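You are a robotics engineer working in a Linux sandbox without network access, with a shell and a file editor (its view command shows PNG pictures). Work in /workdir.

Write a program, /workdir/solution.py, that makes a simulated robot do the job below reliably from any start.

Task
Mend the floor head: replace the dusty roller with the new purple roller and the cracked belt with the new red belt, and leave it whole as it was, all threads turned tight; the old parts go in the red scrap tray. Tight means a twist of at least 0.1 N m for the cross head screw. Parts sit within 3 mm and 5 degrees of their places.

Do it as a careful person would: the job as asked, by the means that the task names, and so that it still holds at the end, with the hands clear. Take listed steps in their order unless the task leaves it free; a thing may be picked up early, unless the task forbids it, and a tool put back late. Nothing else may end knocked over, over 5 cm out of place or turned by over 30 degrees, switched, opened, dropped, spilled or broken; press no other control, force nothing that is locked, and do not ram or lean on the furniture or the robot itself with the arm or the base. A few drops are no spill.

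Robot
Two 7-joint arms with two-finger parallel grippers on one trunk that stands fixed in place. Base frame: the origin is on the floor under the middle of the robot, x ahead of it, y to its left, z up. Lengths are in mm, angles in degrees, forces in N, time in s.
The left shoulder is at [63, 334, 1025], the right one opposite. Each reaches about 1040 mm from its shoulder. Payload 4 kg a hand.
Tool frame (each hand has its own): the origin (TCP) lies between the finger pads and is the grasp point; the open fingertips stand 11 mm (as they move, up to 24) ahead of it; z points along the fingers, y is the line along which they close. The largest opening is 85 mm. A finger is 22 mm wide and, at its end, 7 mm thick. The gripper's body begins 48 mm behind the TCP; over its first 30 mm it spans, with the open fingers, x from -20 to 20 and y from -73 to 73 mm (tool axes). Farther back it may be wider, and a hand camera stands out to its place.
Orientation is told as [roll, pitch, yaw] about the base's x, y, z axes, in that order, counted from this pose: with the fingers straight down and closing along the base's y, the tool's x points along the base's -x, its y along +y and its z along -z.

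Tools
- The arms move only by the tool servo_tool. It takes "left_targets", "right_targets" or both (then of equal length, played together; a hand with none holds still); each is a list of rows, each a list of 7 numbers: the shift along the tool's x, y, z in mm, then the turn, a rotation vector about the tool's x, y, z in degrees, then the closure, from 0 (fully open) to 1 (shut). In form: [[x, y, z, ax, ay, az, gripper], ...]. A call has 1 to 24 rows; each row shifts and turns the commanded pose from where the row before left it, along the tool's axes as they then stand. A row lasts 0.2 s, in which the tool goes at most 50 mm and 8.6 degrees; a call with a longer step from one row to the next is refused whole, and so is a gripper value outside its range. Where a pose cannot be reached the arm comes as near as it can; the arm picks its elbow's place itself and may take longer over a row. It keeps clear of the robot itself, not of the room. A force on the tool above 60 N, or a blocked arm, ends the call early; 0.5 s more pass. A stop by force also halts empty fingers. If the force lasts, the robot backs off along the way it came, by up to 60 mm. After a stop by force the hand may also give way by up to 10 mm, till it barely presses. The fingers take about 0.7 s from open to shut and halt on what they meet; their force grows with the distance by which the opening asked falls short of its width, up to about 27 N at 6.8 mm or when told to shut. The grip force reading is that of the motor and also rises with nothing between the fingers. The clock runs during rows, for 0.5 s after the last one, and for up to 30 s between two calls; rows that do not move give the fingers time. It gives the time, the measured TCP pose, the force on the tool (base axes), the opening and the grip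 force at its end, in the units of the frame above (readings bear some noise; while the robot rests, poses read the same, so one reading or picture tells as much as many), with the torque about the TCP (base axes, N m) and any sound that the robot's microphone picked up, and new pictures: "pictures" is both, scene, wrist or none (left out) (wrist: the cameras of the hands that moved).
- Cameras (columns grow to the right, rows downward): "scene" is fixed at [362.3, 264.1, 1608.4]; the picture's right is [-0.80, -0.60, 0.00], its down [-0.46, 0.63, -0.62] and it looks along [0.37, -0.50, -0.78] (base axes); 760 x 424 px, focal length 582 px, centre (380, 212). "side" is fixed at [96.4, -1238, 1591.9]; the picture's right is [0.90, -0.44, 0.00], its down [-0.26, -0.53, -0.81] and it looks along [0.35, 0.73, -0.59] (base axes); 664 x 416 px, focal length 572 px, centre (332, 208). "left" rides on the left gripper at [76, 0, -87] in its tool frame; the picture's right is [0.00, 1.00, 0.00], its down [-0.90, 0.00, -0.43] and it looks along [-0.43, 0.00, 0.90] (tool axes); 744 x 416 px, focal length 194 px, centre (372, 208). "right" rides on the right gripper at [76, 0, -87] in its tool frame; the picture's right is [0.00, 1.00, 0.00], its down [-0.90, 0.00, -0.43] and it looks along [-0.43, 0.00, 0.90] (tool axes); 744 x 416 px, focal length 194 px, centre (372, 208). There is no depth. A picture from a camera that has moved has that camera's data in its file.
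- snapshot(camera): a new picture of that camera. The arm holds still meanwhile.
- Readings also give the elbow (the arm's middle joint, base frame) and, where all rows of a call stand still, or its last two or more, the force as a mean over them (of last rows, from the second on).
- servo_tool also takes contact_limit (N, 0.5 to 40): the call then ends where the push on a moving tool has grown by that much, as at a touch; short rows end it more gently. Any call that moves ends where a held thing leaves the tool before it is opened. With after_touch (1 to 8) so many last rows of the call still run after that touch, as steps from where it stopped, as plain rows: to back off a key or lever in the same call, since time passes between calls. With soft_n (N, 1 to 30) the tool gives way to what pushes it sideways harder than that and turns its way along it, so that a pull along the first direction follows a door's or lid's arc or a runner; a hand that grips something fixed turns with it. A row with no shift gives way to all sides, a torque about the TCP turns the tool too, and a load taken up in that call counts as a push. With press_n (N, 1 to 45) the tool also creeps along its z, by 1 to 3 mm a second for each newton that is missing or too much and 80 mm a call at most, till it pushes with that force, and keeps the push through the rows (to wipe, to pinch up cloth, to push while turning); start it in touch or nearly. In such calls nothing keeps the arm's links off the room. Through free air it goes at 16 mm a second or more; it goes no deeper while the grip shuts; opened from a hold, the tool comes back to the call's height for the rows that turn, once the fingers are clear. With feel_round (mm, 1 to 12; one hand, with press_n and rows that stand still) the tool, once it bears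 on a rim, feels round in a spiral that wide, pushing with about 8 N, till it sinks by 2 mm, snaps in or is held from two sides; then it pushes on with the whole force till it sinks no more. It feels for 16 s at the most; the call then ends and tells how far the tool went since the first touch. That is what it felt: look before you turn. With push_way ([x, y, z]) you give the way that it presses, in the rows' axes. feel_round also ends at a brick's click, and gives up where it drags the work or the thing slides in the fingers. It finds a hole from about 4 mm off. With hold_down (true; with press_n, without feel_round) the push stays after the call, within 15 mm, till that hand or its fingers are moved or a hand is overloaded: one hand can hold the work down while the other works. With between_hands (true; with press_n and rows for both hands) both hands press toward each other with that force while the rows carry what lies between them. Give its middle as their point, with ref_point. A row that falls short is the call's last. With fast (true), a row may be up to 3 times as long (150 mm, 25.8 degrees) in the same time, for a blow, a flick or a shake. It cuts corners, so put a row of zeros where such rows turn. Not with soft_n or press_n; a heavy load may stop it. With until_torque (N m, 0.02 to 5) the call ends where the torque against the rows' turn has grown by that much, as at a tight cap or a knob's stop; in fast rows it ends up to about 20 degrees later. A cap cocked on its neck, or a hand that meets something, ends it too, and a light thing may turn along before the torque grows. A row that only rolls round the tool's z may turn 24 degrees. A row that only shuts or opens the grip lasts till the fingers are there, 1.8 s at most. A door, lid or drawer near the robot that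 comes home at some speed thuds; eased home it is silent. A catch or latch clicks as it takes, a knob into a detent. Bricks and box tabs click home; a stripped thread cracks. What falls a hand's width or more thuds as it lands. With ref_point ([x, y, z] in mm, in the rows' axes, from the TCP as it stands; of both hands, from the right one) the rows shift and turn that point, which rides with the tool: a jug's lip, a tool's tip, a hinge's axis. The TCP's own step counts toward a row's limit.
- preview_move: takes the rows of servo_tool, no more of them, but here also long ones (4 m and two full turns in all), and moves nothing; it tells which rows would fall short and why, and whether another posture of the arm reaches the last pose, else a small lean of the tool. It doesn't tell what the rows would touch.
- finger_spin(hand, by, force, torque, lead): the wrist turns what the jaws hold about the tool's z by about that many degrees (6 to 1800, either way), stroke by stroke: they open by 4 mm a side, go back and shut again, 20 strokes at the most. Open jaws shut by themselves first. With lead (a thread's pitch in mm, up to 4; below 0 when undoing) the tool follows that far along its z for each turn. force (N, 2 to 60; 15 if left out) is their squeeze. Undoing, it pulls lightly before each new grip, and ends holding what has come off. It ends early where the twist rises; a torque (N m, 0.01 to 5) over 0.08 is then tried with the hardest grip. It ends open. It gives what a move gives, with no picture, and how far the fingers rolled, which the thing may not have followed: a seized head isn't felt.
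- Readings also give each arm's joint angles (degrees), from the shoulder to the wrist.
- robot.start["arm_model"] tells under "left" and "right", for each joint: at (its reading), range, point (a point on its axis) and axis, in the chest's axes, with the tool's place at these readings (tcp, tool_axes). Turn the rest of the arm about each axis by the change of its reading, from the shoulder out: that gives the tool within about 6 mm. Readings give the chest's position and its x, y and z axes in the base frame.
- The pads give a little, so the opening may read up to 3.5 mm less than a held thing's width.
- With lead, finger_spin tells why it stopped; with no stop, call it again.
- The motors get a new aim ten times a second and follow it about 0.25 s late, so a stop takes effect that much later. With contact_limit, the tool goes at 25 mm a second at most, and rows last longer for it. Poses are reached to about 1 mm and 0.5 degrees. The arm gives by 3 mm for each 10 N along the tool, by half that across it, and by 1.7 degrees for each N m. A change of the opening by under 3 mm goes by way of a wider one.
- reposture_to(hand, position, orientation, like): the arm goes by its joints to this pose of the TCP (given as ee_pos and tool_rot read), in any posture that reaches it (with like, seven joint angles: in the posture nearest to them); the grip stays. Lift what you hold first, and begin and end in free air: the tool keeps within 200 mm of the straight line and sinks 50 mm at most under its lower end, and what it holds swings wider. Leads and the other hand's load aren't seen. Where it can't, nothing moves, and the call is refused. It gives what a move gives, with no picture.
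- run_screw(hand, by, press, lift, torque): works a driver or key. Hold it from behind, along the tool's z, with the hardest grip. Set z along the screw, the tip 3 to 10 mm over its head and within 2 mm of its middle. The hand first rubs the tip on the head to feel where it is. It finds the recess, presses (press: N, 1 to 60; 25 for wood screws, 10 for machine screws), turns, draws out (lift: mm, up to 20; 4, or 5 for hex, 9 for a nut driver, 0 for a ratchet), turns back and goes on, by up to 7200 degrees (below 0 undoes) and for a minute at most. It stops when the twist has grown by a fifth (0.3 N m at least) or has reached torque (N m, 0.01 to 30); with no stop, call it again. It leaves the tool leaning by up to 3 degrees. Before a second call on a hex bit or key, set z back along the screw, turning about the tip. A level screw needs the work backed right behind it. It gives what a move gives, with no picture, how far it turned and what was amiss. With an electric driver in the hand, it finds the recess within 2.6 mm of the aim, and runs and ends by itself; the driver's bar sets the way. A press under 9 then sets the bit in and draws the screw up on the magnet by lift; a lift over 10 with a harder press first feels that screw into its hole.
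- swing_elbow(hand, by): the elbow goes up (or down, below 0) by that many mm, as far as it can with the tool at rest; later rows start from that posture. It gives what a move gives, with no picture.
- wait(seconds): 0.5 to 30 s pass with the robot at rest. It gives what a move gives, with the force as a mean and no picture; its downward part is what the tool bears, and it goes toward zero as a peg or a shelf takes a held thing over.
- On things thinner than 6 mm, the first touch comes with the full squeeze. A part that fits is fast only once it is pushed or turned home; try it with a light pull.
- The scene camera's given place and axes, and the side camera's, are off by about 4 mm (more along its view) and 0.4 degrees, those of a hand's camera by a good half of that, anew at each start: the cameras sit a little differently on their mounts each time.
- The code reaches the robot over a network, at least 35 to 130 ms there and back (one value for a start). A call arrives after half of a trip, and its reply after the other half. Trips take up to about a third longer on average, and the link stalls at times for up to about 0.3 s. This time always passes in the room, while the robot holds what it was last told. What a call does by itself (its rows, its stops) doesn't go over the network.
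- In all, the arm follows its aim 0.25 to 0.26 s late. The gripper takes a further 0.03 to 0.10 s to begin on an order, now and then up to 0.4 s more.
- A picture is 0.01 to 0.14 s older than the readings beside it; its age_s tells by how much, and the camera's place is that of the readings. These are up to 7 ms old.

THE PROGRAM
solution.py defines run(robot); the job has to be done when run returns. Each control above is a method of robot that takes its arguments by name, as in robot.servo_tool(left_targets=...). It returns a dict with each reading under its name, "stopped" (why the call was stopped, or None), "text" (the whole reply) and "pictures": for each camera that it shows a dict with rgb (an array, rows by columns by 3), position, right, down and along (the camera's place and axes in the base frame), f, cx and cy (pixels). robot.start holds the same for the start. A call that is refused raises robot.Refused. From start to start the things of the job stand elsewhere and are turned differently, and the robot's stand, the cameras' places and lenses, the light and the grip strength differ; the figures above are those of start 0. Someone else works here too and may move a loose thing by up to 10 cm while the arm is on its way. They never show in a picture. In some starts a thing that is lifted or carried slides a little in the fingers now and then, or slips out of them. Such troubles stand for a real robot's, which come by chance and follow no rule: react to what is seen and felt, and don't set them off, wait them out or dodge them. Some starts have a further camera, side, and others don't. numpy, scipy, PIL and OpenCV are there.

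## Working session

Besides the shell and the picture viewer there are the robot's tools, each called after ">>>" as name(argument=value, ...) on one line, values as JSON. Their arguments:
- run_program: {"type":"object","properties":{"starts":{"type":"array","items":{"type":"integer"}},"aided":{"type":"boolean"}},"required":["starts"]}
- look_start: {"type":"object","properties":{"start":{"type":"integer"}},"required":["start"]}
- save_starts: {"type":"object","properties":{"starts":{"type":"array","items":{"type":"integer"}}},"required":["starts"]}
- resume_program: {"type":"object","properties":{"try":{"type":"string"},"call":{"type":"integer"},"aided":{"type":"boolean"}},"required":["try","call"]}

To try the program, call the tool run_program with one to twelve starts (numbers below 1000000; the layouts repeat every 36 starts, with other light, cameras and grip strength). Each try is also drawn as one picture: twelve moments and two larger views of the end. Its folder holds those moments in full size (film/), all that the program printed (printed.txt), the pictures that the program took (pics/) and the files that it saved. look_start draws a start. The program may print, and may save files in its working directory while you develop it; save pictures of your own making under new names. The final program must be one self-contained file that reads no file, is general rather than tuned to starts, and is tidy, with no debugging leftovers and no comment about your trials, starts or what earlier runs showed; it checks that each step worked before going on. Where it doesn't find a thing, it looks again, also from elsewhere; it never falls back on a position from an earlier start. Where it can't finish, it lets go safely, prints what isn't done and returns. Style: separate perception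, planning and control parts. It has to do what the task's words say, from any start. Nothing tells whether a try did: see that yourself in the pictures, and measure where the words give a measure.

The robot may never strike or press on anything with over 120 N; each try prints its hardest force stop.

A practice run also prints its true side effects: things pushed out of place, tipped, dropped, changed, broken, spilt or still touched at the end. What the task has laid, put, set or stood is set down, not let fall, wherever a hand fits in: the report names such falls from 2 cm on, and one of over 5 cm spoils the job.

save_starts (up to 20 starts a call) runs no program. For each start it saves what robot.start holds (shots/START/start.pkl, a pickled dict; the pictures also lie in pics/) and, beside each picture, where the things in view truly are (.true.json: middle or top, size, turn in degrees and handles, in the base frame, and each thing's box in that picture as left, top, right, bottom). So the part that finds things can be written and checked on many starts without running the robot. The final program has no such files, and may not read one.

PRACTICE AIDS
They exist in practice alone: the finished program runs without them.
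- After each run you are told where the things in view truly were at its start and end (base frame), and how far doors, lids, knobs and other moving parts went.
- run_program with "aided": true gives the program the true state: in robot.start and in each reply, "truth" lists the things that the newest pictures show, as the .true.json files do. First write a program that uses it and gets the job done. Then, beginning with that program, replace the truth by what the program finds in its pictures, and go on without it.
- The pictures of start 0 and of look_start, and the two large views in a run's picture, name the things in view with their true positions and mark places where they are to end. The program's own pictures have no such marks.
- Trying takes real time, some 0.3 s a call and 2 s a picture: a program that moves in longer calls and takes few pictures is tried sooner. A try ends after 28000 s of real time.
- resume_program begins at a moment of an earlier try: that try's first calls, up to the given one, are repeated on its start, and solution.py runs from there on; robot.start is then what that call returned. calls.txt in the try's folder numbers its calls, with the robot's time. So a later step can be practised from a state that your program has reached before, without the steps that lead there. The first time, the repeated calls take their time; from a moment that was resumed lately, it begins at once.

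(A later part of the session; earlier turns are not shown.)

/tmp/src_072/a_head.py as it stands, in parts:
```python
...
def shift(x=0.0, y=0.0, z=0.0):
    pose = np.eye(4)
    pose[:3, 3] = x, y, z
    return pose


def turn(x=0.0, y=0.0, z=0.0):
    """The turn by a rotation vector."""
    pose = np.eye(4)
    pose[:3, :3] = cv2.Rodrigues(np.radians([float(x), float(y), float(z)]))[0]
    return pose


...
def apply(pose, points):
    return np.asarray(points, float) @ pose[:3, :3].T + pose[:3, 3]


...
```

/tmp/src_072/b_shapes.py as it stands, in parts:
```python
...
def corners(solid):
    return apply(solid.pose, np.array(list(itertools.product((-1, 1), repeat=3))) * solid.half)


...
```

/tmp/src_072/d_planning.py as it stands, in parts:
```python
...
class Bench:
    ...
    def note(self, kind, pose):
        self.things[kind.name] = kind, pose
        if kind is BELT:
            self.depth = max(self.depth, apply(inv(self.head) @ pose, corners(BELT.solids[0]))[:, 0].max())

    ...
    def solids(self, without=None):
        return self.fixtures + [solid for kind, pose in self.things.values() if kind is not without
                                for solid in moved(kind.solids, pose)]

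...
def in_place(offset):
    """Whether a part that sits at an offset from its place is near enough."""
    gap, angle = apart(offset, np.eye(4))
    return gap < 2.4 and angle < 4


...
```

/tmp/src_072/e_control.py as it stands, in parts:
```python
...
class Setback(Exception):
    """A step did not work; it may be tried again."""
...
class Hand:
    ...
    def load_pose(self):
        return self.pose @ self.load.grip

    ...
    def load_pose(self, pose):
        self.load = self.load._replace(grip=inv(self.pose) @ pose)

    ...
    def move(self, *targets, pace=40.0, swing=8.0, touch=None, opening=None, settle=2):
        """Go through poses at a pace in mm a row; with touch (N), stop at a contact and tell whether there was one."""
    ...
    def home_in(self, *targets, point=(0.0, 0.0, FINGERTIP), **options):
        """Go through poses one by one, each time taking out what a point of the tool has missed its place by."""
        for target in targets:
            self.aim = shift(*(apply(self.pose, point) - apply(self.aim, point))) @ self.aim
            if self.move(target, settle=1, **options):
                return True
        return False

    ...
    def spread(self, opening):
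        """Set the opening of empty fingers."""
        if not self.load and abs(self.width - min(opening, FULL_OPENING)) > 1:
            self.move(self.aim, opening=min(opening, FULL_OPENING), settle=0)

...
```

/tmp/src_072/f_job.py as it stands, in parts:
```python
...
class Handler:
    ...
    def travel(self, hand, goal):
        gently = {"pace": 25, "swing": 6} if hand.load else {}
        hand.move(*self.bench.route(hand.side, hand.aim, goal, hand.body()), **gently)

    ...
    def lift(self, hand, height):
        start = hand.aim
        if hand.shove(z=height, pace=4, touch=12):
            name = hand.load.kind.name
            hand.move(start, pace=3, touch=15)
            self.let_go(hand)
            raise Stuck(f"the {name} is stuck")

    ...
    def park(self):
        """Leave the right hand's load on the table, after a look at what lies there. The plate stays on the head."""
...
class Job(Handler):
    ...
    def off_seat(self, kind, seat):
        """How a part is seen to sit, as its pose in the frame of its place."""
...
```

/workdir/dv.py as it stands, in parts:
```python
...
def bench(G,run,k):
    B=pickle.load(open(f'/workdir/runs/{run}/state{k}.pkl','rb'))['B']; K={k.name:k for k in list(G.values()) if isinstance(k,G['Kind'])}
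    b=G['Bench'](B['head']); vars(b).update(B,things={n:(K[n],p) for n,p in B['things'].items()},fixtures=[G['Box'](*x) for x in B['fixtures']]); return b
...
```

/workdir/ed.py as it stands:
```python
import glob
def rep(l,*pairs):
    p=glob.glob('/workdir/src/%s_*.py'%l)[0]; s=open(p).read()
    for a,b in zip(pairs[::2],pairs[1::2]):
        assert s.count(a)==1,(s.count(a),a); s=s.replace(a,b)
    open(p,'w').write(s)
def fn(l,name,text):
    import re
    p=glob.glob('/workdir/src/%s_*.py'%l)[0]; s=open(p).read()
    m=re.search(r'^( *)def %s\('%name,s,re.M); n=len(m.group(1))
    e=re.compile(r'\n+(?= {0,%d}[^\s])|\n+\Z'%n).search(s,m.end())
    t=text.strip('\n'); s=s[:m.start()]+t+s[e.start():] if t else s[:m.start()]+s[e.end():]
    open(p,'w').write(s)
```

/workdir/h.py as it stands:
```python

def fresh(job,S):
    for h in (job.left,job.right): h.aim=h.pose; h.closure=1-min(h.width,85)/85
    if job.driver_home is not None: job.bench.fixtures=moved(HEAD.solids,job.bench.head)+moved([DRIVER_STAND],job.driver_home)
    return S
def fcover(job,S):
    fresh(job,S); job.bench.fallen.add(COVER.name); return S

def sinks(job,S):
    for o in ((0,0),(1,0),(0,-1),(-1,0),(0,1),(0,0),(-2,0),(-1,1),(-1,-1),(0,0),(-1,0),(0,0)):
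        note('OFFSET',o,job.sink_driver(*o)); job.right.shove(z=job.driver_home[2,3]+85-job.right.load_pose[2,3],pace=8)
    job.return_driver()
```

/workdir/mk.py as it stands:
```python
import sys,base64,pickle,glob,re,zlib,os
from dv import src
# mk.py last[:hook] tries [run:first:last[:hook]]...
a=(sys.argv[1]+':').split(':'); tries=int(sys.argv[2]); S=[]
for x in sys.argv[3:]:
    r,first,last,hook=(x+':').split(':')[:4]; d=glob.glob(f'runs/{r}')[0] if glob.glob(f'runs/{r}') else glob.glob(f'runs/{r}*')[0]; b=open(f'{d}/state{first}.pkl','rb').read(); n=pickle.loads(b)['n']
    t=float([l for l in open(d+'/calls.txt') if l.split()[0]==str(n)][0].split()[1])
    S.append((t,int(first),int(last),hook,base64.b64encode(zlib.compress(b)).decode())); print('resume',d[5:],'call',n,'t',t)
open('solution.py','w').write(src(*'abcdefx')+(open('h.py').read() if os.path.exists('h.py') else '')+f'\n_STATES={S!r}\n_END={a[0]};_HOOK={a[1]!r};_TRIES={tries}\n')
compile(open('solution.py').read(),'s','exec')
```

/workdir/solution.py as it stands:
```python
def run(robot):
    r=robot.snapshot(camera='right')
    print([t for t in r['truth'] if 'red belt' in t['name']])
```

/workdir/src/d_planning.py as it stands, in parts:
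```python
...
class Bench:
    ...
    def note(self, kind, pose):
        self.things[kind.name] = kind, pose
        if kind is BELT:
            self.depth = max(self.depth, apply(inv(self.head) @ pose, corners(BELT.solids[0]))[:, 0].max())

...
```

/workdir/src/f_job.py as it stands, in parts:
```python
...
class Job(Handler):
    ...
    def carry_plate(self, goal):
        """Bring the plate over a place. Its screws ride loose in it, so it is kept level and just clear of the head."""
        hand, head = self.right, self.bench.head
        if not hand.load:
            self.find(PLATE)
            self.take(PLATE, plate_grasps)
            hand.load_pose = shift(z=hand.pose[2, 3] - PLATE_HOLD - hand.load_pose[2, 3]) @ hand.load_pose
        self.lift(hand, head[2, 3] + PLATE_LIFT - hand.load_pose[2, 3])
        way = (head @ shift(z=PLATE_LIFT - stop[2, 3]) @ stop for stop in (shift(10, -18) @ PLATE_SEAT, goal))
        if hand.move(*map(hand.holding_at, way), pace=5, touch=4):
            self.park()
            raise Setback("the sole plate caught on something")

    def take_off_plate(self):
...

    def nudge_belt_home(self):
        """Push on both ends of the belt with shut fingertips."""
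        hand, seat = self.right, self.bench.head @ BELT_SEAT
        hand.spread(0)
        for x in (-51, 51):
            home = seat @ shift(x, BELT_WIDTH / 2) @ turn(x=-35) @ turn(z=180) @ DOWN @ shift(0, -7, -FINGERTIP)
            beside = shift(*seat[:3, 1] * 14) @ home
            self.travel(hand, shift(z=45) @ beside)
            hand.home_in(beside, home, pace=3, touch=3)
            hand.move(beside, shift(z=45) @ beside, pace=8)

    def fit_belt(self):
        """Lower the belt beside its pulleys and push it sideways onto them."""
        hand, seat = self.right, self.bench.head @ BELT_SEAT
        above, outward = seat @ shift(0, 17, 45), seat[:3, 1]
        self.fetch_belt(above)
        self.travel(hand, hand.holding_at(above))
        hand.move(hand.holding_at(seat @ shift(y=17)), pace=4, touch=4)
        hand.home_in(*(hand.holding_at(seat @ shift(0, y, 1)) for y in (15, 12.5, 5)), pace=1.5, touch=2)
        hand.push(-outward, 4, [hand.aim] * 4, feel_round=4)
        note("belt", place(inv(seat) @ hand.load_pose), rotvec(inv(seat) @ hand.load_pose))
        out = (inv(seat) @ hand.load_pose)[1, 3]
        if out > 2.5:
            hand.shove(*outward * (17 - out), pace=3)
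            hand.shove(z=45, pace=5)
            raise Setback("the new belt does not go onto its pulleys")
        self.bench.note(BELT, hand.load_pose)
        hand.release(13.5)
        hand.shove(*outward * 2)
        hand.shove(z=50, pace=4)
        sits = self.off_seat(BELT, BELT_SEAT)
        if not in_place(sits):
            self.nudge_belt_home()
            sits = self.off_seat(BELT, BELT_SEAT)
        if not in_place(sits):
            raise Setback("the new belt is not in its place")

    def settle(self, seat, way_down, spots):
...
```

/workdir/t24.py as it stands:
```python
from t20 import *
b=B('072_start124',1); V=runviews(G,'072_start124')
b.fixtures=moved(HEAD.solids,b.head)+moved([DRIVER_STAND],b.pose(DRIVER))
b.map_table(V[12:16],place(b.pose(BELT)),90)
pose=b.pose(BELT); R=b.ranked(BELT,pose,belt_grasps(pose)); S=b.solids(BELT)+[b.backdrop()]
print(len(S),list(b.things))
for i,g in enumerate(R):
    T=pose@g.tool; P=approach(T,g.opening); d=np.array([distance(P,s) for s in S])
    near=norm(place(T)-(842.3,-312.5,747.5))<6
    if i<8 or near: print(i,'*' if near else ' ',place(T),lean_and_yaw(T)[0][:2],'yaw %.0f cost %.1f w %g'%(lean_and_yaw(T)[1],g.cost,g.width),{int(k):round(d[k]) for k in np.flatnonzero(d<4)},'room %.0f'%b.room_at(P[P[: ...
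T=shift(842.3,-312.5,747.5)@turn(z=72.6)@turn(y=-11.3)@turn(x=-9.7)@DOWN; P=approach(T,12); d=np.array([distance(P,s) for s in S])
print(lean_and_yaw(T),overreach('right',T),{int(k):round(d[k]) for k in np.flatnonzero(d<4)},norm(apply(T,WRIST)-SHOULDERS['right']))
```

View /workdir/pics/m.png

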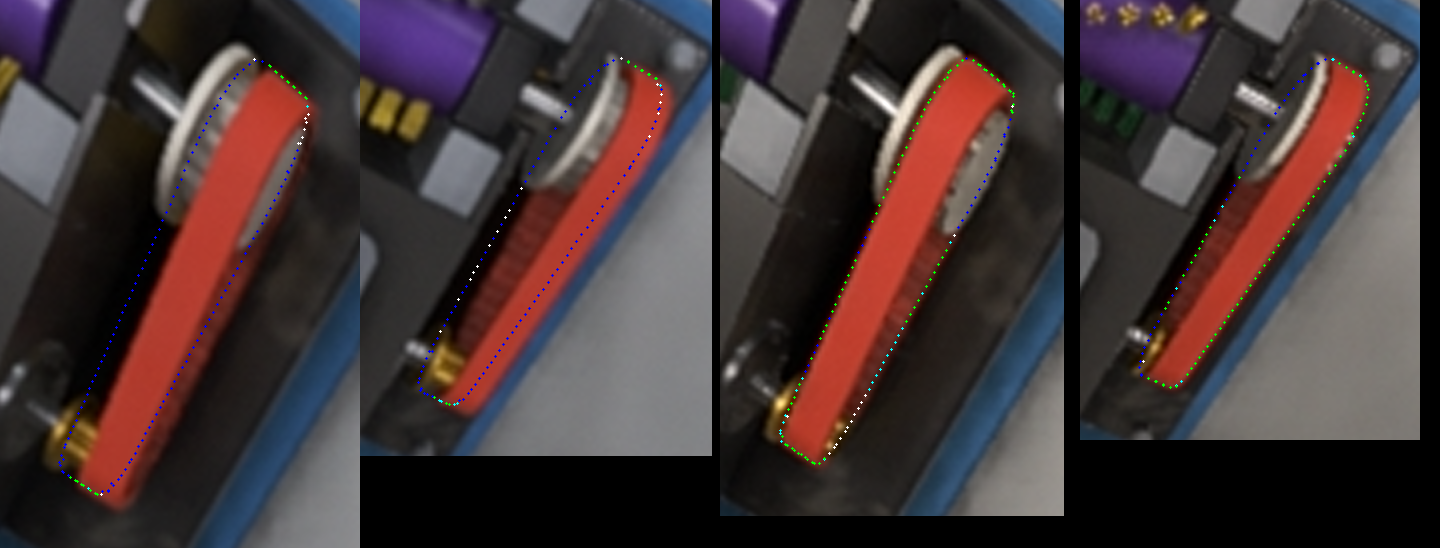

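>>> resume_program(try="072_start92", call=326, aided=true)

```text
start 92: the program ran to its end; ended at 653 s after 1 calls; force stops 0; side effects: none; picture: runs/073_start92/film.png
truly, at the start (base frame, mm): purple roller middle [604.0, -30.0, 738.0], turned -28.0 degrees; red belt middle [539.0, -486.0, 724.0], turned 148.0 degrees; yellow belt cover middle [685.0, -146.0, 767.0], turned -90.0 degrees; grey sole plate middle [685.0, -263.0, 786.0], turned -90.0 degrees; cross head screw middle [693.0, -188.0, 781.0], turned -90.0 degrees; cross head screw middle [693.0, -354.0, 781.0], turned -90.0 degrees; cross head screw middle [741.0, -205.0, 781.0], turned -90.0 degrees; dusty roller middle [647.0, -253.0, 760.0], turned -90.0 degrees; scrap top [658.0, -570.0, 724.0], turned -90.0 degrees; electric cross screwdriver middle [829.0, -460.0, 879.0], turned -90.0 degrees; yellow bristle strip middle [610.0, -725.0, 785.0], turned -90.0 degrees; red scrap tray middle [658.0, -570.0, 732.0], turned -90.0 degrees; green bristle strip middle [660.0, -725.0, 785.0], turned -90.0 degrees; green bristle strip middle [710.0, -725.0, 785.0], turned -90.0 degrees; electric cross screwdriver shaft middle [828.0, -460.0, 775.0], turned to 0.0 degrees (shut 0.0, open 360.0); yellow bristle strip middle [760.0, -725.0, 785.0], turned -90.0 degrees
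truly, at the end (base frame, mm): purple roller middle [647.0, -254.0, 760.0], turned -90.0 degrees; red belt middle [676.0, -146.0, 760.0], turned -88.0 degrees; yellow belt cover middle [600.0, 68.0, 747.0], turned -120.0 degrees; grey sole plate middle [751.0, -281.0, 792.0], turned -90.0 degrees; cross head screw middle [759.0, -206.0, 787.0], turned -70.0 degrees; cross head screw middle [759.0, -371.0, 787.0], turned 66.0 degrees; cross head screw middle [807.0, -358.0, 788.0], turned -154.0 degrees; dusty roller middle [657.0, -585.0, 743.0], turned -179.0 degrees; cracked belt middle [659.0, -542.0, 737.0], turned -89.0 degrees; scrap top [658.0, -569.0, 724.0], turned -90.0 degrees; leaflet middle [907.0, -135.0, 868.0], turned -90.0 degrees; electric cross screwdriver middle [829.0, -459.0, 879.0], turned -90.0 degrees; electric cross screwdriver shaft middle [828.0, -460.0, 775.0], turned to 13699.6 degrees (shut 0.0, open 360.0); blue mailer right front ear middle [477.0, 461.0, 721.0], turned to -0.0 degrees (shut 90.0, open 0.0); blue mailer right wall top middle [560.0, 415.0, 721.0], turned to 0.0 degrees (shut 90.0, open 0.0); blue mailer right inner wall middle [560.0, 381.0, 721.0], turned to 0.0 degrees (shut 90.0, open 0.0)
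truly, parts that move: electric cross screwdriver shaft turns from 0 (shut) to 360 (open) degrees: 0 at the start, 0 to 13699.6 on the way, 13699.6 at the end; blue mailer right front ear turns from 90 (shut) to 0 (open) degrees: -0 at the start, -0 to -0 on the way, -0 at the end; blue mailer right wall top turns from 90 (shut) to 0 (open) degrees: 0 at the start, 0 to 0 on the way, 0 at the end; blue mailer right inner wall turns from 90 (shut) to 0 (open) degrees: 0 at the start, 0 to 0 on the way, 0 at the end; blue mailer right outer wall turns from 90 (shut) to 0 (open) degrees: -0 at the start, -0 to -0 on the way, -0 at the end; blue mailer front wall turns from 90 (shut) to 0 (open) degrees: 0 at the start, 0 to 0 on the way, 0 at the end; blue mailer right back ear turns from 90 (shut) to 0 (open) degrees: 0 at the start, 0 to 0 on the way, 0 at the end
[{'name': 'red belt', 'centre': [676.0, -146.0, 760.0], 'size': [9.0, 88.0, 31.0], 'yaw': -88.0, 'tilt': 1, 'foot_top_z': [744.0, 776.0]}]
```

```bash
cd /workdir; cat > /tmp/e2.py <<'EOF'
from ed import *
rep('d','''apply(inv(self.head) @ pose, corners(BELT.solids[0]))[:, 0].max())''','''(inv(self.head) @ pose)[0, 3] + BELT.solids[0].half[0])''')
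fn('f','nudge_belt_home','''
    def nudge_belt_home(self):
        """Till the belt is seen in its place, push on both its ends with shut fingertips."""
        hand, seat = self.right, self.bench.head @ BELT_SEAT
        fingers = turn(y=-18) @ turn(x=-35) @ turn(z=180) @ DOWN @ shift(0, -7, -FINGERTIP)
        depths = [1, 2, 3]
        while not in_place(self.off_seat(BELT, BELT_SEAT)):
            if not depths:
                raise Setback("the new belt is not in its place")
            gaps = 14, 7, -depths.pop(0)
            hand.spread(0)
            for x in (-51, 51):
                beside, *way_in = (seat @ shift(x, BELT_WIDTH / 2 + gap) @ fingers for gap in gaps)
                self.travel(hand, shift(z=45) @ beside)
                hand.home_in(beside, *way_in, pace=3, touch=3)
                hand.move(beside, shift(z=45) @ beside, pace=8)
''')
rep('f','''        sits = self.off_seat(BELT, BELT_SEAT)
        if not in_place(sits):
            self.nudge_belt_home()
            sits = self.off_seat(BELT, BELT_SEAT)
        if not in_place(sits):
            raise Setback("the new belt is not in its place")
''','''        self.nudge_belt_home()
''')
EOF
PYTHONPATH=. python /tmp/e2.py; cat >> h.py <<'EOF'

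def nudgeit(job,S):
    fresh(job,S); job.bench.note(BELT,job.bench.head@BELT_SEAT); job.nudge_belt_home()
EOF
python mk.py 14 7 072_start92:8:9:nudgeit 072_start124:1:2; python t24.py | head -5
```

```text
resume 072_start92 call 255 t 499.1
resume 072_start124 call 30 t 74.5
23 ['sole plate', 'belt cover', 'screwdriver', 'scrap tray', 'new roller', 'new belt']
0   [ 831. -341.  746.] [  6. -14.] yaw 250 cost 4.2 w 3.1 {5: -4, 6: -2, 7: -3, 8: -4, 14: 2, 22: -4} room 1
1   [ 834. -331.  747.] [ 15. -17.] yaw 69 cost 4.0 w 3.1 {2: 3, 5: -5, 6: -2, 7: -6, 8: -6, 14: -2, 18: -6, 22: -4} room 2
2   [ 834. -331.  747.] [ 15. -17.] yaw 249 cost 4.0 w 3.1 {2: 3, 5: -5, 6: -2, 7: -6, 8: -6, 14: -2, 18: 3, 22: -4} room 2
3   [ 831. -341.  746.] [  6. -14.] yaw 70 cost 4.2 w 3.1 {5: -4, 6: -2, 7: -3, 8: -4, 14: 2, 18: -6, 22: -4} room 1/workdir/mk.py:6: DeprecationWarning: Pickle, copy, and deepcopy support will be removed from itertools in Python 3.14.
  r,first,last,hook=(x+':').split(':')[:4]; d=glob.glob(f'runs/{r}')[0] if glob.glob(f'runs/{r}') else glob.glob(f'runs/{r}*')[0]; b=open(f'{d}/state{first}.pkl','rb').read(); n=pickle.loads(b)['n']
```

>>> resume_program(try="072_start92", call=326)

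```text
start 92: the program ran to its end; ended at 693 s after 22 calls; force stops 0; side effects: none; picture: runs/074_start92/film.png
truly, at the start (base frame, mm): purple roller middle [604.0, -30.0, 738.0], turned -28.0 degrees; red belt middle [539.0, -486.0, 724.0], turned 148.0 degrees; yellow belt cover middle [685.0, -146.0, 767.0], turned -90.0 degrees; grey sole plate middle [685.0, -263.0, 786.0], turned -90.0 degrees; cross head screw middle [693.0, -188.0, 781.0], turned -90.0 degrees; cross head screw middle [693.0, -354.0, 781.0], turned -90.0 degrees; cross head screw middle [741.0, -205.0, 781.0], turned -90.0 degrees; dusty roller middle [647.0, -253.0, 760.0], turned -90.0 degrees; scrap top [658.0, -570.0, 724.0], turned -90.0 degrees; electric cross screwdriver middle [829.0, -460.0, 879.0], turned -90.0 degrees; yellow bristle strip middle [610.0, -725.0, 785.0], turned -90.0 degrees; red scrap tray middle [658.0, -570.0, 732.0], turned -90.0 degrees; green bristle strip middle [660.0, -725.0, 785.0], turned -90.0 degrees; green bristle strip middle [710.0, -725.0, 785.0], turned -90.0 degrees; electric cross screwdriver shaft middle [828.0, -460.0, 775.0], turned to 0.0 degrees (shut 0.0, open 360.0); yellow bristle strip middle [760.0, -725.0, 785.0], turned -90.0 degrees
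truly, at the end (base frame, mm): purple roller middle [647.0, -254.0, 760.0], turned -90.0 degrees; red belt middle [676.0, -148.0, 760.0], turned -93.0 degrees; yellow belt cover middle [600.0, 68.0, 747.0], turned -120.0 degrees; grey sole plate middle [751.0, -281.0, 792.0], turned -90.0 degrees; cross head screw middle [759.0, -206.0, 787.0], turned -70.0 degrees; cross head screw middle [759.0, -371.0, 787.0], turned 66.0 degrees; cross head screw middle [807.0, -358.0, 788.0], turned -154.0 degrees; dusty roller middle [657.0, -585.0, 743.0], turned -179.0 degrees; cracked belt middle [659.0, -542.0, 737.0], turned -89.0 degrees; scrap top [658.0, -569.0, 724.0], turned -90.0 degrees; leaflet middle [907.0, -135.0, 868.0], turned -90.0 degrees; electric cross screwdriver middle [829.0, -459.0, 879.0], turned -90.0 degrees; electric cross screwdriver shaft middle [828.0, -460.0, 775.0], turned to 13699.6 degrees (shut 0.0, open 360.0); blue mailer right front ear middle [477.0, 461.0, 721.0], turned to -0.0 degrees (shut 90.0, open 0.0); blue mailer right wall top middle [560.0, 415.0, 721.0], turned to 0.0 degrees (shut 90.0, open 0.0); blue mailer right inner wall middle [560.0, 381.0, 721.0], turned to 0.0 degrees (shut 90.0, open 0.0)
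truly, parts that move: electric cross screwdriver shaft turns from 0 (shut) to 360 (open) degrees: 0 at the start, 0 to 13699.6 on the way, 13699.6 at the end; blue mailer right front ear turns from 90 (shut) to 0 (open) degrees: -0 at the start, -0 to -0 on the way, -0 at the end; blue mailer right wall top turns from 90 (shut) to 0 (open) degrees: 0 at the start, 0 to 0 on the way, 0 at the end; blue mailer right inner wall turns from 90 (shut) to 0 (open) degrees: 0 at the start, 0 to 0 on the way, 0 at the end; blue mailer right outer wall turns from 90 (shut) to 0 (open) degrees: -0 at the start, -0 to -0 on the way, -0 at the end; blue mailer front wall turns from 90 (shut) to 0 (open) degrees: 0 at the start, 0 to 0 on the way, 0 at the end
ok 0
```

>>> resume_program(try="072_start124", call=30)

```text
start 124: the program ran to its end; ended at 129 s after 27 calls; force stops 0; side effects: none; picture: runs/075_start124/film.png
truly, at the start (base frame, mm): purple roller middle [552.0, -248.0, 743.0], turned -90.0 degrees; red belt middle [827.0, -327.0, 724.0], turned 52.0 degrees; yellow belt cover middle [685.0, -146.0, 767.0], turned -90.0 degrees; grey sole plate middle [685.0, -263.0, 786.0], turned -90.0 degrees; dusty roller middle [647.0, -253.0, 760.0], turned -90.0 degrees; scrap top [658.0, -570.0, 724.0], turned -90.0 degrees; address label middle [713.0, 250.0, 795.0], turned -90.0 degrees; red scrap tray middle [658.0, -570.0, 732.0], turned -90.0 degrees; yellow bristle strip middle [610.0, -725.0, 785.0], turned -90.0 degrees; electric cross screwdriver middle [829.0, -460.0, 879.0], turned -90.0 degrees
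truly, at the end (base frame, mm): purple roller middle [552.0, -248.0, 743.0], turned -90.0 degrees; red belt middle [645.0, -28.0, 724.0], turned 122.0 degrees; yellow belt cover middle [685.0, -146.0, 767.0], turned -90.0 degrees; grey sole plate middle [685.0, -263.0, 786.0], turned -90.0 degrees; dusty roller middle [647.0, -253.0, 760.0], turned -90.0 degrees; scrap top [658.0, -570.0, 724.0], turned -90.0 degrees; address label middle [713.0, 250.0, 795.0], turned -90.0 degrees; label feeder middle [761.0, 250.0, 757.0], turned -90.0 degrees; leaflet middle [929.0, -140.0, 868.0], turned -90.0 degrees; blue mailer right front ear middle [476.0, 461.0, 721.0], turned to -0.0 degrees (shut 90.0, open 0.0); blue mailer right wall top middle [560.0, 415.0, 721.0], turned to 0.0 degrees (shut 90.0, open 0.0); blue mailer right inner wall middle [560.0, 381.0, 721.0], turned to 0.0 degrees (shut 90.0, open 0.0); blue mailer right outer wall middle [560.0, 450.0, 721.0], turned to -0.0 degrees (shut 90.0, open 0.0); blue mailer front wall middle [475.0, 580.0, 721.0], turned to 0.0 degrees (shut 90.0, open 0.0); blue mailer right back ear middle [644.0, 461.0, 721.0], turned to 0.0 degrees (shut 90.0, open 0.0); blue mailer middle [560.0, 580.0, 721.0], turned -90.0 degrees
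truly, parts that move: blue mailer right front ear turns from 90 (shut) to 0 (open) degrees: -0 at the start, -0 to -0 on the way, -0 at the end; blue mailer right wall top turns from 90 (shut) to 0 (open) degrees: 0 at the start, 0 to 0 on the way, 0 at the end; blue mailer right inner wall turns from 90 (shut) to 0 (open) degrees: 0 at the start, 0 to 0 on the way, 0 at the end; blue mailer right outer wall turns from 90 (shut) to 0 (open) degrees: -0 at the start, -0 to -0 on the way, -0 at the end; blue mailer front wall turns from 90 (shut) to 0 (open) degrees: 0 at the start, 0 to 0 on the way, 0 at the end; blue mailer right back ear turns from 90 (shut) to 0 (open) degrees: 0 at the start, 0 to 0 on the way, 0 at the end; way bar (green end pushed in: it drives in; red: o slides from -5 (shut) to 5 (open) mm: -5 at the start, -5 to -5 on the way, -5 at the end; electric cross screwdriver shaft turns from 0 (shut) to 360 (open) degrees: 0 at the start, 0 to 0 on the way, 0 at the end
ok 0
```

```bash
cd /workdir; grep -v VIEW runs/074*/log.txt | cut -c1-140 | head -40; grep -v VIEW runs/075*/log.txt | cut -c1-140 | tail -16
```

```text
256 r 3  718,-174,866.8   -0.7,-2.8,26.5 F 0.8,0.8,0.9 M -0.01,-0.01,-0.03 w 85.0  J 27,61,44,47,-38,79,-150
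258 r 5  713,-57.6,865.3   -1.1,-2.9,36 F 0.1,0.7,-0.9 M 0.01,-0.03,-0.01 w 85.0  J 32,66,41,33,-37,84,-155
seated new belt [0.2 3.8 0. ] [-0.  -0.   1.6] (0.7482014388489209, 208) 
260 r 1  713,-57.6,865.8   -1,-3,36 F 0.2,0.3,-0.2 M 0,0.02,0.04 w 0.1  J 32,66,41,33,-37,84,-155
261 r 24  619,-109.6,819.6   35,18.3,-179.8 F -0.2,0.3,0.1 M -0.02,0.01,0 w 0.1  J 54,62,33,65,9,64,-45
262 r 1  619.1,-109.6,819.9   34.9,18.3,-179.9 F -0.1,-0.6,-0.1 M 0.02,0,0 w 0.1  J 54,62,33,65,9,64,-45
263 r 17 c 620.3,-110.4,774.2   34.9,18.3,-179.9 F -0.4,-0.3,0.8 M 0.03,0.01,0 w 0.1  J 54,67,34,65,7,61,-46
264 r 4 c 618.6,-116.9,775.3   34.9,18.3,-179.9 F 0.5,0.4,0.1 M -0.01,0.02,-0.01 w 0.1  J 54,66,34,67,7,60,-46
265 r 4 c 619.2,-125,775   34.9,18.3,-179.9 F 0.7,0,0.8 M 0.01,0.01,0.01 w 0.1  J 54,65,34,68,7,59,-46
266 r 10  619.2,-111,819.2   34.9,18.3,-179.9 F -0.1,0.4,0.4 M -0.02,0,-0.02 w 0.1  J 55,62,34,65,8,64,-44
267 r 5  720.5,-110.6,818.2   35,18.3,-180 F 0.8,-0.2,-0.1 M -0.01,-0.02,0.01 w 0.1  J 42,74,33,34,6,79,-38
268 r 16 c 721.4,-109.7,776.5   35,18.3,-180 F -0.1,0.6,0.1 M -0.01,0,0.01 w 0.1  J 42,77,32,34,6,76,-40
269 r 4 c 721.2,-117.9,773.5   35,18.3,-180 F 0,0.1,0.1 M 0.02,0.01,-0.04 w 0.1  J 42,77,32,36,6,74,-40
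270 r 4 c 720.8,-126.1,774.6   35,18.3,-180 F 0.2,0.4,-0.3 M -0.02,-0.02,0.01 w 0.1  J 42,76,32,39,7,73,-39
271 r 10  721.3,-110.4,819.2   35,18.3,-180 F -0.2,-0.6,-0.1 M 0,0.03,0.01 w 0.1  J 42,74,32,34,7,79,-38
272 r 24  712.2,-58.2,867.1   -0.9,-2.8,36.1 F -0.2,0.8,-0.9 M 0.02,-0.02,-0.02 w 0.1  J 31,65,36,33,-32,84,-156
273 r 1  712.1,-58.2,866.9   -0.9,-2.8,36.2 F 0.2,0.1,-1.5 M 0.02,0,0.02 w 0.1  J 31,65,36,33,-32,84,-156
274 r 1  712.1,-58.2,867   -0.9,-2.8,36.2 F -0.8,0,-0.6 M -0.01,0.04,-0.02 w 85.1  J 31,65,36,33,-32,84,-156
276 r 5  719.3,-177,866.8   -0.8,-3.1,26.9 F -0.7,-0.5,0.4 M 0.05,-0.01,-0.01 w 85.1  J 25,59,37,47,-32,77,-151
seated new belt [0.3 1.7 0. ] [-0.  -0.  -3.3] (0.7536231884057971, 208) 
END real 28
41 r 24  822.2,-318,837.4   -2.6,15,-160.9 F -0.3,0,0.2 M -0.01,0.01,0.01 w 12.0  J -3,65,-2,35,-5,65,23
42 r 9  827,-323.3,819.5   7.1,12.3,-107.7 F -0.2,-0.5,1 M 0.01,-0.02,0.02 w 12.0  J -5,72,-11,24,0,73,74
44 r 8 c 832.4,-321.9,788.6   7.1,12.3,-107.8 F -0.3,0,0.1 M 0.02,-0.03,0.01 w 12.0  J -5,75,-11,23,0,71,74
45 r 5 c 835.8,-317.9,774.3   7.1,12.3,-107.8 F -0.6,0,0 M -0.02,0,0.01 w 12.0  J -4,77,-10,21,0,71,74
46 r 7 c 840.3,-314.1,747.2   7.1,12.3,-107.8 F 0.9,0.2,0.5 M 0,-0.02,0.02 w 12.0 row 7: touch J -4,80,-10,19,0,70,74
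47 r 1  840.2,-314.1,748   7.1,12.3,-107.8 F 0,1.4,0.3 M 0,-0.01,-0.02 w 12.0  J -4,80,-10,19,0,70,74
48 r 2  840.5,-314.1,749.2   7.2,12.4,-107.8 F 1,0,2.3 M 0.05,0.04,-0.02 w 2.8  J -4,80,-10,18,0,70,74
49 r 14 c 840.5,-315.1,792.4   7.1,12.3,-107.8 F -0.4,-0.1,-1 M 0.03,0.01,-0.01 w 2.8  J -4,78,-10,15,0,76,74
50 preview right hand would fall short: row 8, 9, 10, 11 (row 8: joint 7 at its end (1 is at the shoulder); short by 17.0 mm and 12.0 degree
51 preview right hand would fall short: row 8, 9, 10, 11 (row 8: joint 7 at its end (1 is at the shoulder); short by 11.0 mm and 8.0 degrees
52 preview right hand would fall short: row 8, 9, 10, 11 (row 8: joint 7 at its end (1 is at the shoulder); short by 19.0 mm and 13.0 degree
54 r 23  638.4,-10.2,787.8   0.3,10.4,-35.7 F 0.2,0.4,-0.4 M 0.01,0.01,-0.03 w 2.1  J 18,68,-21,40,10,76,114
55 r 19 c 638.5,-7.8,749.5   0.3,10.4,-35.7 F 1.1,1,0.3 M 0,0.01,0.03 w 2.8 row 15: touch J 18,71,-21,41,11,73,114
56 r 1  638.1,-9,749.5   0.3,10.4,-35.7 F 1,0.3,-0.4 M 0.01,-0.04,-0.01 w 16.7  J 18,71,-21,42,11,73,114
57 r 6  644.9,-13.6,793.5   0.3,10.4,-35.7 F -0.3,0,0.5 M 0.03,0.04,-0.03 w 16.7  J 18,69,-21,38,10,78,114
END real 50
```

```bash
cd /workdir; PYTHONPATH=. python -c "
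from ed import *
rep('f','for x in (-51, 51):','for x in (-51, 51, -51):')"; grep -B9 -A3 "caught on" runs/072_start73/log.txt | cut -c1-140; grep -B8 "caught on" runs/067_start80/log.txt | cut -c1-140; grep -B6 -A0 "missed the new belt" runs/072_start127/log.txt | cut -c1-140; grep -B12 "^sink \[50.  5[37]" runs/072_start95/log.txt | grep "TIP\|touch" | cut -c1-140
```

```text
145 r 8 c 714.5,-272.3,852.5   -0.3,-0.1,90.3 F -0.1,0.5,0.1 M 0.01,-0.01,0.01 w 32.1  J 9,57,13,49,-11,73,-89
146 r 5 c 716.6,-273,835.7   -0.3,-0.1,90.3 F 0.3,-0.2,-0.7 M 0.01,0.02,-0.01 w 32.1  J 9,58,13,50,-11,71,-88
147 r 7 c 715.6,-272.6,807.6   -0.4,0,90.3 F 0.5,-1.2,0.9 M -0.07,0.02,0.04 w 32.1  J 9,60,12,52,-12,68,-88
148 r 2  715.3,-272.2,808.3   -0.2,-0.1,90.3 F -3.1,-0.6,5.1 M -0.04,0.1,0.01 w 15.9  J 9,60,12,52,-12,68,-88
149 r 5 c 714.9,-272.3,817.8   -0.4,0,90.3 F 1,0.1,-1.7 M 0.02,0.02,-0.03 w 15.9  J 9,59,13,52,-12,69,-88
150 r 19 c 727.6,-291.1,819.7   -0.4,0,90.2 F 2,-1.5,0.7 M 0.07,-0.04,-0.01 w 15.9 row 7: touch J 7,61,13,47,-12,71,-87
151 r 24 c 727.6,-289.6,819.5   -0.3,0,90.4 F 0.6,-1,0.3 M -0.09,0.01,0 w 15.9 row 2: touch J 7,61,13,47,-12,72,-87
152 r 1  727.5,-289.6,819.3   -0.3,0,90.4 F 0.9,0.7,-1.2 M 0.02,-0.01,0 w 30.5  J 7,61,13,47,-12,72,-87
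153 r 6  726.5,-290.5,864.4   -0.3,0,90.4 F -0.1,-0.1,-0.7 M 0,-0.01,-0.03 w 30.5  J 7,58,13,44,-11,77,-87
SETBACK the sole plate caught on something
154 r 0 s 726.5,-290.4,864.3   -0.3,0,90.4 F -0.2,0.7,0.1 M 0.04,0.04,0.03 w 30.5  J 7,58,13,44,-11,77,-87
155 r 13 c 726.6,-289.4,914.3   -0.3,0,90.4 F 0,0,-0.9 M 0,0.01,-0.01 w 30.5  J 7,57,13,38,-11,84,-88
156 l 3  429.1,400.8,1050.8   -0.1,0,90 F 0.5,-0.1,-0.3 M 0,-0.02,0.01 w 85.3  J 5,9,19,95,-3,75,104
115 r 7 c 714.3,-271.9,807.4   0.2,-0.4,89.9 F -0.7,-0.8,0.1 M -0.02,0.01,0.03 w 32.0 row 7: touch J 9,60,12,51,-11,69,-89
116 r 1  714.2,-272,808.3   0.2,-0.4,89.9 F 0.4,0.4,0.4 M -0.01,0.01,0.02 w 32.0  J 9,60,12,51,-11,69,-89
117 r 2  714.5,-272,808.6   0.2,-0.4,89.9 F 1.2,-0.1,0.5 M 0,0.05,0.01 w 15.9  J 9,60,12,51,-11,69,-89
118 r 5 c 714.2,-272,819.5   0.2,-0.4,89.9 F 0.4,-1.2,-0.8 M 0.02,-0.01,0 w 15.9  J 9,59,12,51,-11,70,-89
119 r 19 c 740.9,-290.5,820.9   0,-0.3,89.9 F -1.6,-1,0.9 M -0.01,-0.01,-0.03 w 15.9 row 11: touch J 6,63,12,41,-11,75,-88
120 r 24 c 741.1,-290.5,820.9   0,-0.3,89.9 F -0.3,0.5,-0.7 M -0.05,0,-0.02 w 15.9 row 2: touch J 6,63,12,41,-11,75,-88
121 r 1  740.3,-290.7,821.3   0,-0.3,89.9 F 0.2,-0.3,0.5 M 0.03,0,0 w 30.6  J 6,63,12,41,-11,75,-88
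122 r 6  741.4,-292,866.6   0,-0.3,89.9 F 0.6,0.5,0 M -0.04,0,0.02 w 30.6  J 6,62,12,36,-11,82,-88
SETBACK the sole plate caught on something
280 r 21  611.2,-46,816.4   0,0.1,-178.7 F -0.5,-1,0.5 M 0,0.01,0.05 w 42.0  J 27,54,0,63,0,62,-25
281 VIEW 54 right
282 r 7 c 612.1,-47.9,786.3   0.1,0.1,-178.7 F 1,0.7,0.5 M 0,-0.01,0.02 w 42.0  J 27,56,0,64,0,59,-25
283 r 5 c 611.9,-46.7,770.1   0.1,0.1,-178.7 F 0.4,0.2,0.1 M 0,-0.02,0 w 42.0  J 27,57,0,65,0,57,-25
284 r 7 c 612.1,-47.4,742.2   0.1,0.1,-178.7 F -0.6,-0.2,0.7 M 0,0.03,-0.01 w 42.0  J 27,60,0,65,0,54,-25
285 r 2  612.1,-46.7,744   0,0.2,-178.7 F -1.2,-0.6,2.6 M -0.03,-0.04,0 w 22.4  J 27,59,0,65,0,54,-25
SETBACK the fingers missed the new belt
TIP [ 622.5 -145.1  804.2] [0.2 0.2 0. ] | T 
103 r 5 c 824.4,-459.4,918.8   -0.3,-56.8,0.2 F -0.5,-0.7,-2.5 M -0.04,0.04,0.03 w 41.9 row 4: touch J -40,56,-47,88,-46,-18,-98
TIP [ 620.3 -145.2  802.3] [0.1 0.7 0.1] | T 
111 r 5 c 824,-459.4,923.6   -0.6,-57.4,0.5 F -0.4,-0.1,-3.6 M -0.02,0.01,0.02 w 41.9 row 2: touch J -40,56,-47,89,-44,-18,-99
```

```bash
cd /workdir; cat > /tmp/e3.py <<'EOF'
from ed import *
rep('f','''        self.lift(hand, head[2, 3] + PLATE_LIFT - hand.load_pose[2, 3])
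        way = (head @ shift(z=PLATE_LIFT - stop[2, 3]) @ stop for stop in (shift(10, -18) @ PLATE_SEAT, goal))
        if hand.move(*map(hand.holding_at, way), pace=5, touch=4):
            self.park()
            raise Setback("the sole plate caught on something")
''','''        for height in (PLATE_LIFT, PLATE_LIFT + 2, PLATE_LIFT + 4):
            self.lift(hand, head[2, 3] + height - hand.load_pose[2, 3])
            way = (head @ shift(z=height - stop[2, 3]) @ stop for stop in (shift(10, -18) @ PLATE_SEAT, goal))
            if not hand.move(*map(hand.holding_at, way), pace=5, touch=4):
                return
        self.park()
        raise Setback("the sole plate caught on something")
''')
EOF
PYTHONPATH=. python /tmp/e3.py; python mk.py 14 7 072_start73:3:4 2>/dev/null; cat final.py
```

```text
resume 072_start73 call 124 t 252.3
import re
from dv import src
s=''.join(l for l in src(*'abcdef').splitlines(True) if not re.match(r'\s*note\(',l))
open('solution.py','w').write(s.rstrip('\n')+'\n'); compile(s,'s','exec')
```

>>> resume_program(try="072_start73", call=124)

```text
start 73: the program ran to its end; ended at 357 s after 56 calls; force stops 0; side effects: none; picture: runs/076_start73/film.png
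truly, at the start (base frame, mm): purple roller middle [552.0, -248.0, 743.0], turned -90.0 degrees; red belt middle [619.0, -402.0, 733.0], turned 72.0 degrees; yellow belt cover middle [685.0, -146.0, 767.0], turned -90.0 degrees; grey sole plate middle [685.0, -263.0, 786.0], turned -90.0 degrees; cross head screw middle [693.0, -188.0, 781.0], turned -90.0 degrees; dusty roller middle [647.0, -253.0, 760.0], turned -90.0 degrees; scrap top [658.0, -570.0, 724.0], turned -90.0 degrees; electric cross screwdriver middle [829.0, -460.0, 879.0], turned -90.0 degrees; red scrap tray middle [658.0, -570.0, 732.0], turned -90.0 degrees; yellow bristle strip middle [610.0, -725.0, 785.0], turned -90.0 degrees; way bar (green end pushed in: it drives in; red: o middle [834.0, -460.0, 828.0], slid to -5.0 (shut -5.0, open 5.0); green bristle strip middle [660.0, -725.0, 785.0], turned -90.0 degrees; green bristle strip middle [710.0, -725.0, 785.0], turned -90.0 degrees; electric cross screwdriver shaft middle [828.0, -460.0, 775.0], turned to 0.0 degrees (shut 0.0, open 360.0); yellow bristle strip middle [760.0, -725.0, 785.0], turned -90.0 degrees
truly, at the end (base frame, mm): purple roller middle [552.0, -248.0, 743.0], turned -90.0 degrees; red belt middle [646.0, -59.0, 733.0], turned -90.0 degrees; yellow belt cover middle [685.0, -146.0, 767.0], turned -90.0 degrees; grey sole plate middle [751.0, -281.0, 792.0], turned -90.0 degrees; cross head screw middle [759.0, -205.0, 787.0], turned 78.0 degrees; cross head screw middle [759.0, -372.0, 787.0], turned 18.0 degrees; cross head screw middle [807.0, -223.0, 788.0], turned -120.0 degrees; cross head screw middle [807.0, -358.0, 788.0], turned -90.0 degrees; dusty roller middle [647.0, -253.0, 760.0], turned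 -90.0 degrees; scrap top [658.0, -570.0, 724.0], turned -90.0 degrees; electric cross screwdriver middle [828.0, -462.0, 879.0], turned -90.0 degrees; leaflet middle [886.0, -97.0, 868.0], turned -86.0 degrees; red scrap tray middle [658.0, -570.0, 732.0], turned -90.0 degrees; blue mailer right front ear middle [477.0, 461.0, 721.0], turned to -0.0 degrees (shut 90.0, open 0.0); blue mailer right wall top middle [560.0, 415.0, 721.0], turned to 0.0 degrees (shut 90.0, open 0.0); blue mailer right inner wall middle [560.0, 381.0, 721.0], turned to 0.0 degrees (shut 90.0, open 0.0)
truly, parts that move: way bar (green end pushed in: it drives in; red: o slides from -5 (shut) to 5 (open) mm: -5 at the start, -5 to -5 on the way, -5 at the end; electric cross screwdriver shaft turns from 0 (shut) to 360 (open) degrees: 0 at the start, 0 to 13297.2 on the way, 13297.2 at the end; blue mailer right front ear turns from 90 (shut) to 0 (open) degrees: -0 at the start, -0 to -0 on the way, -0 at the end; blue mailer right wall top turns from 90 (shut) to 0 (open) degrees: 0 at the start, 0 to 0 on the way, 0 at the end; blue mailer right inner wall turns from 90 (shut) to 0 (open) degrees: 0 at the start, 0 to 0 on the way, 0 at the end; blue mailer right outer wall turns from 90 (shut) to 0 (open) degrees: -0 at the start, -0 to -0 on the way, -0 at the end; blue mailer front wall turns from 90 (shut) to 0 (open) degrees: 0 at the start, 0 to 0 on the way, 0 at the end; blue mailer right back ear turns from 90 (shut) to 0 (open) degrees: 0 at the start, 0 to 0 on the way, 0 at the end
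ok 1
```

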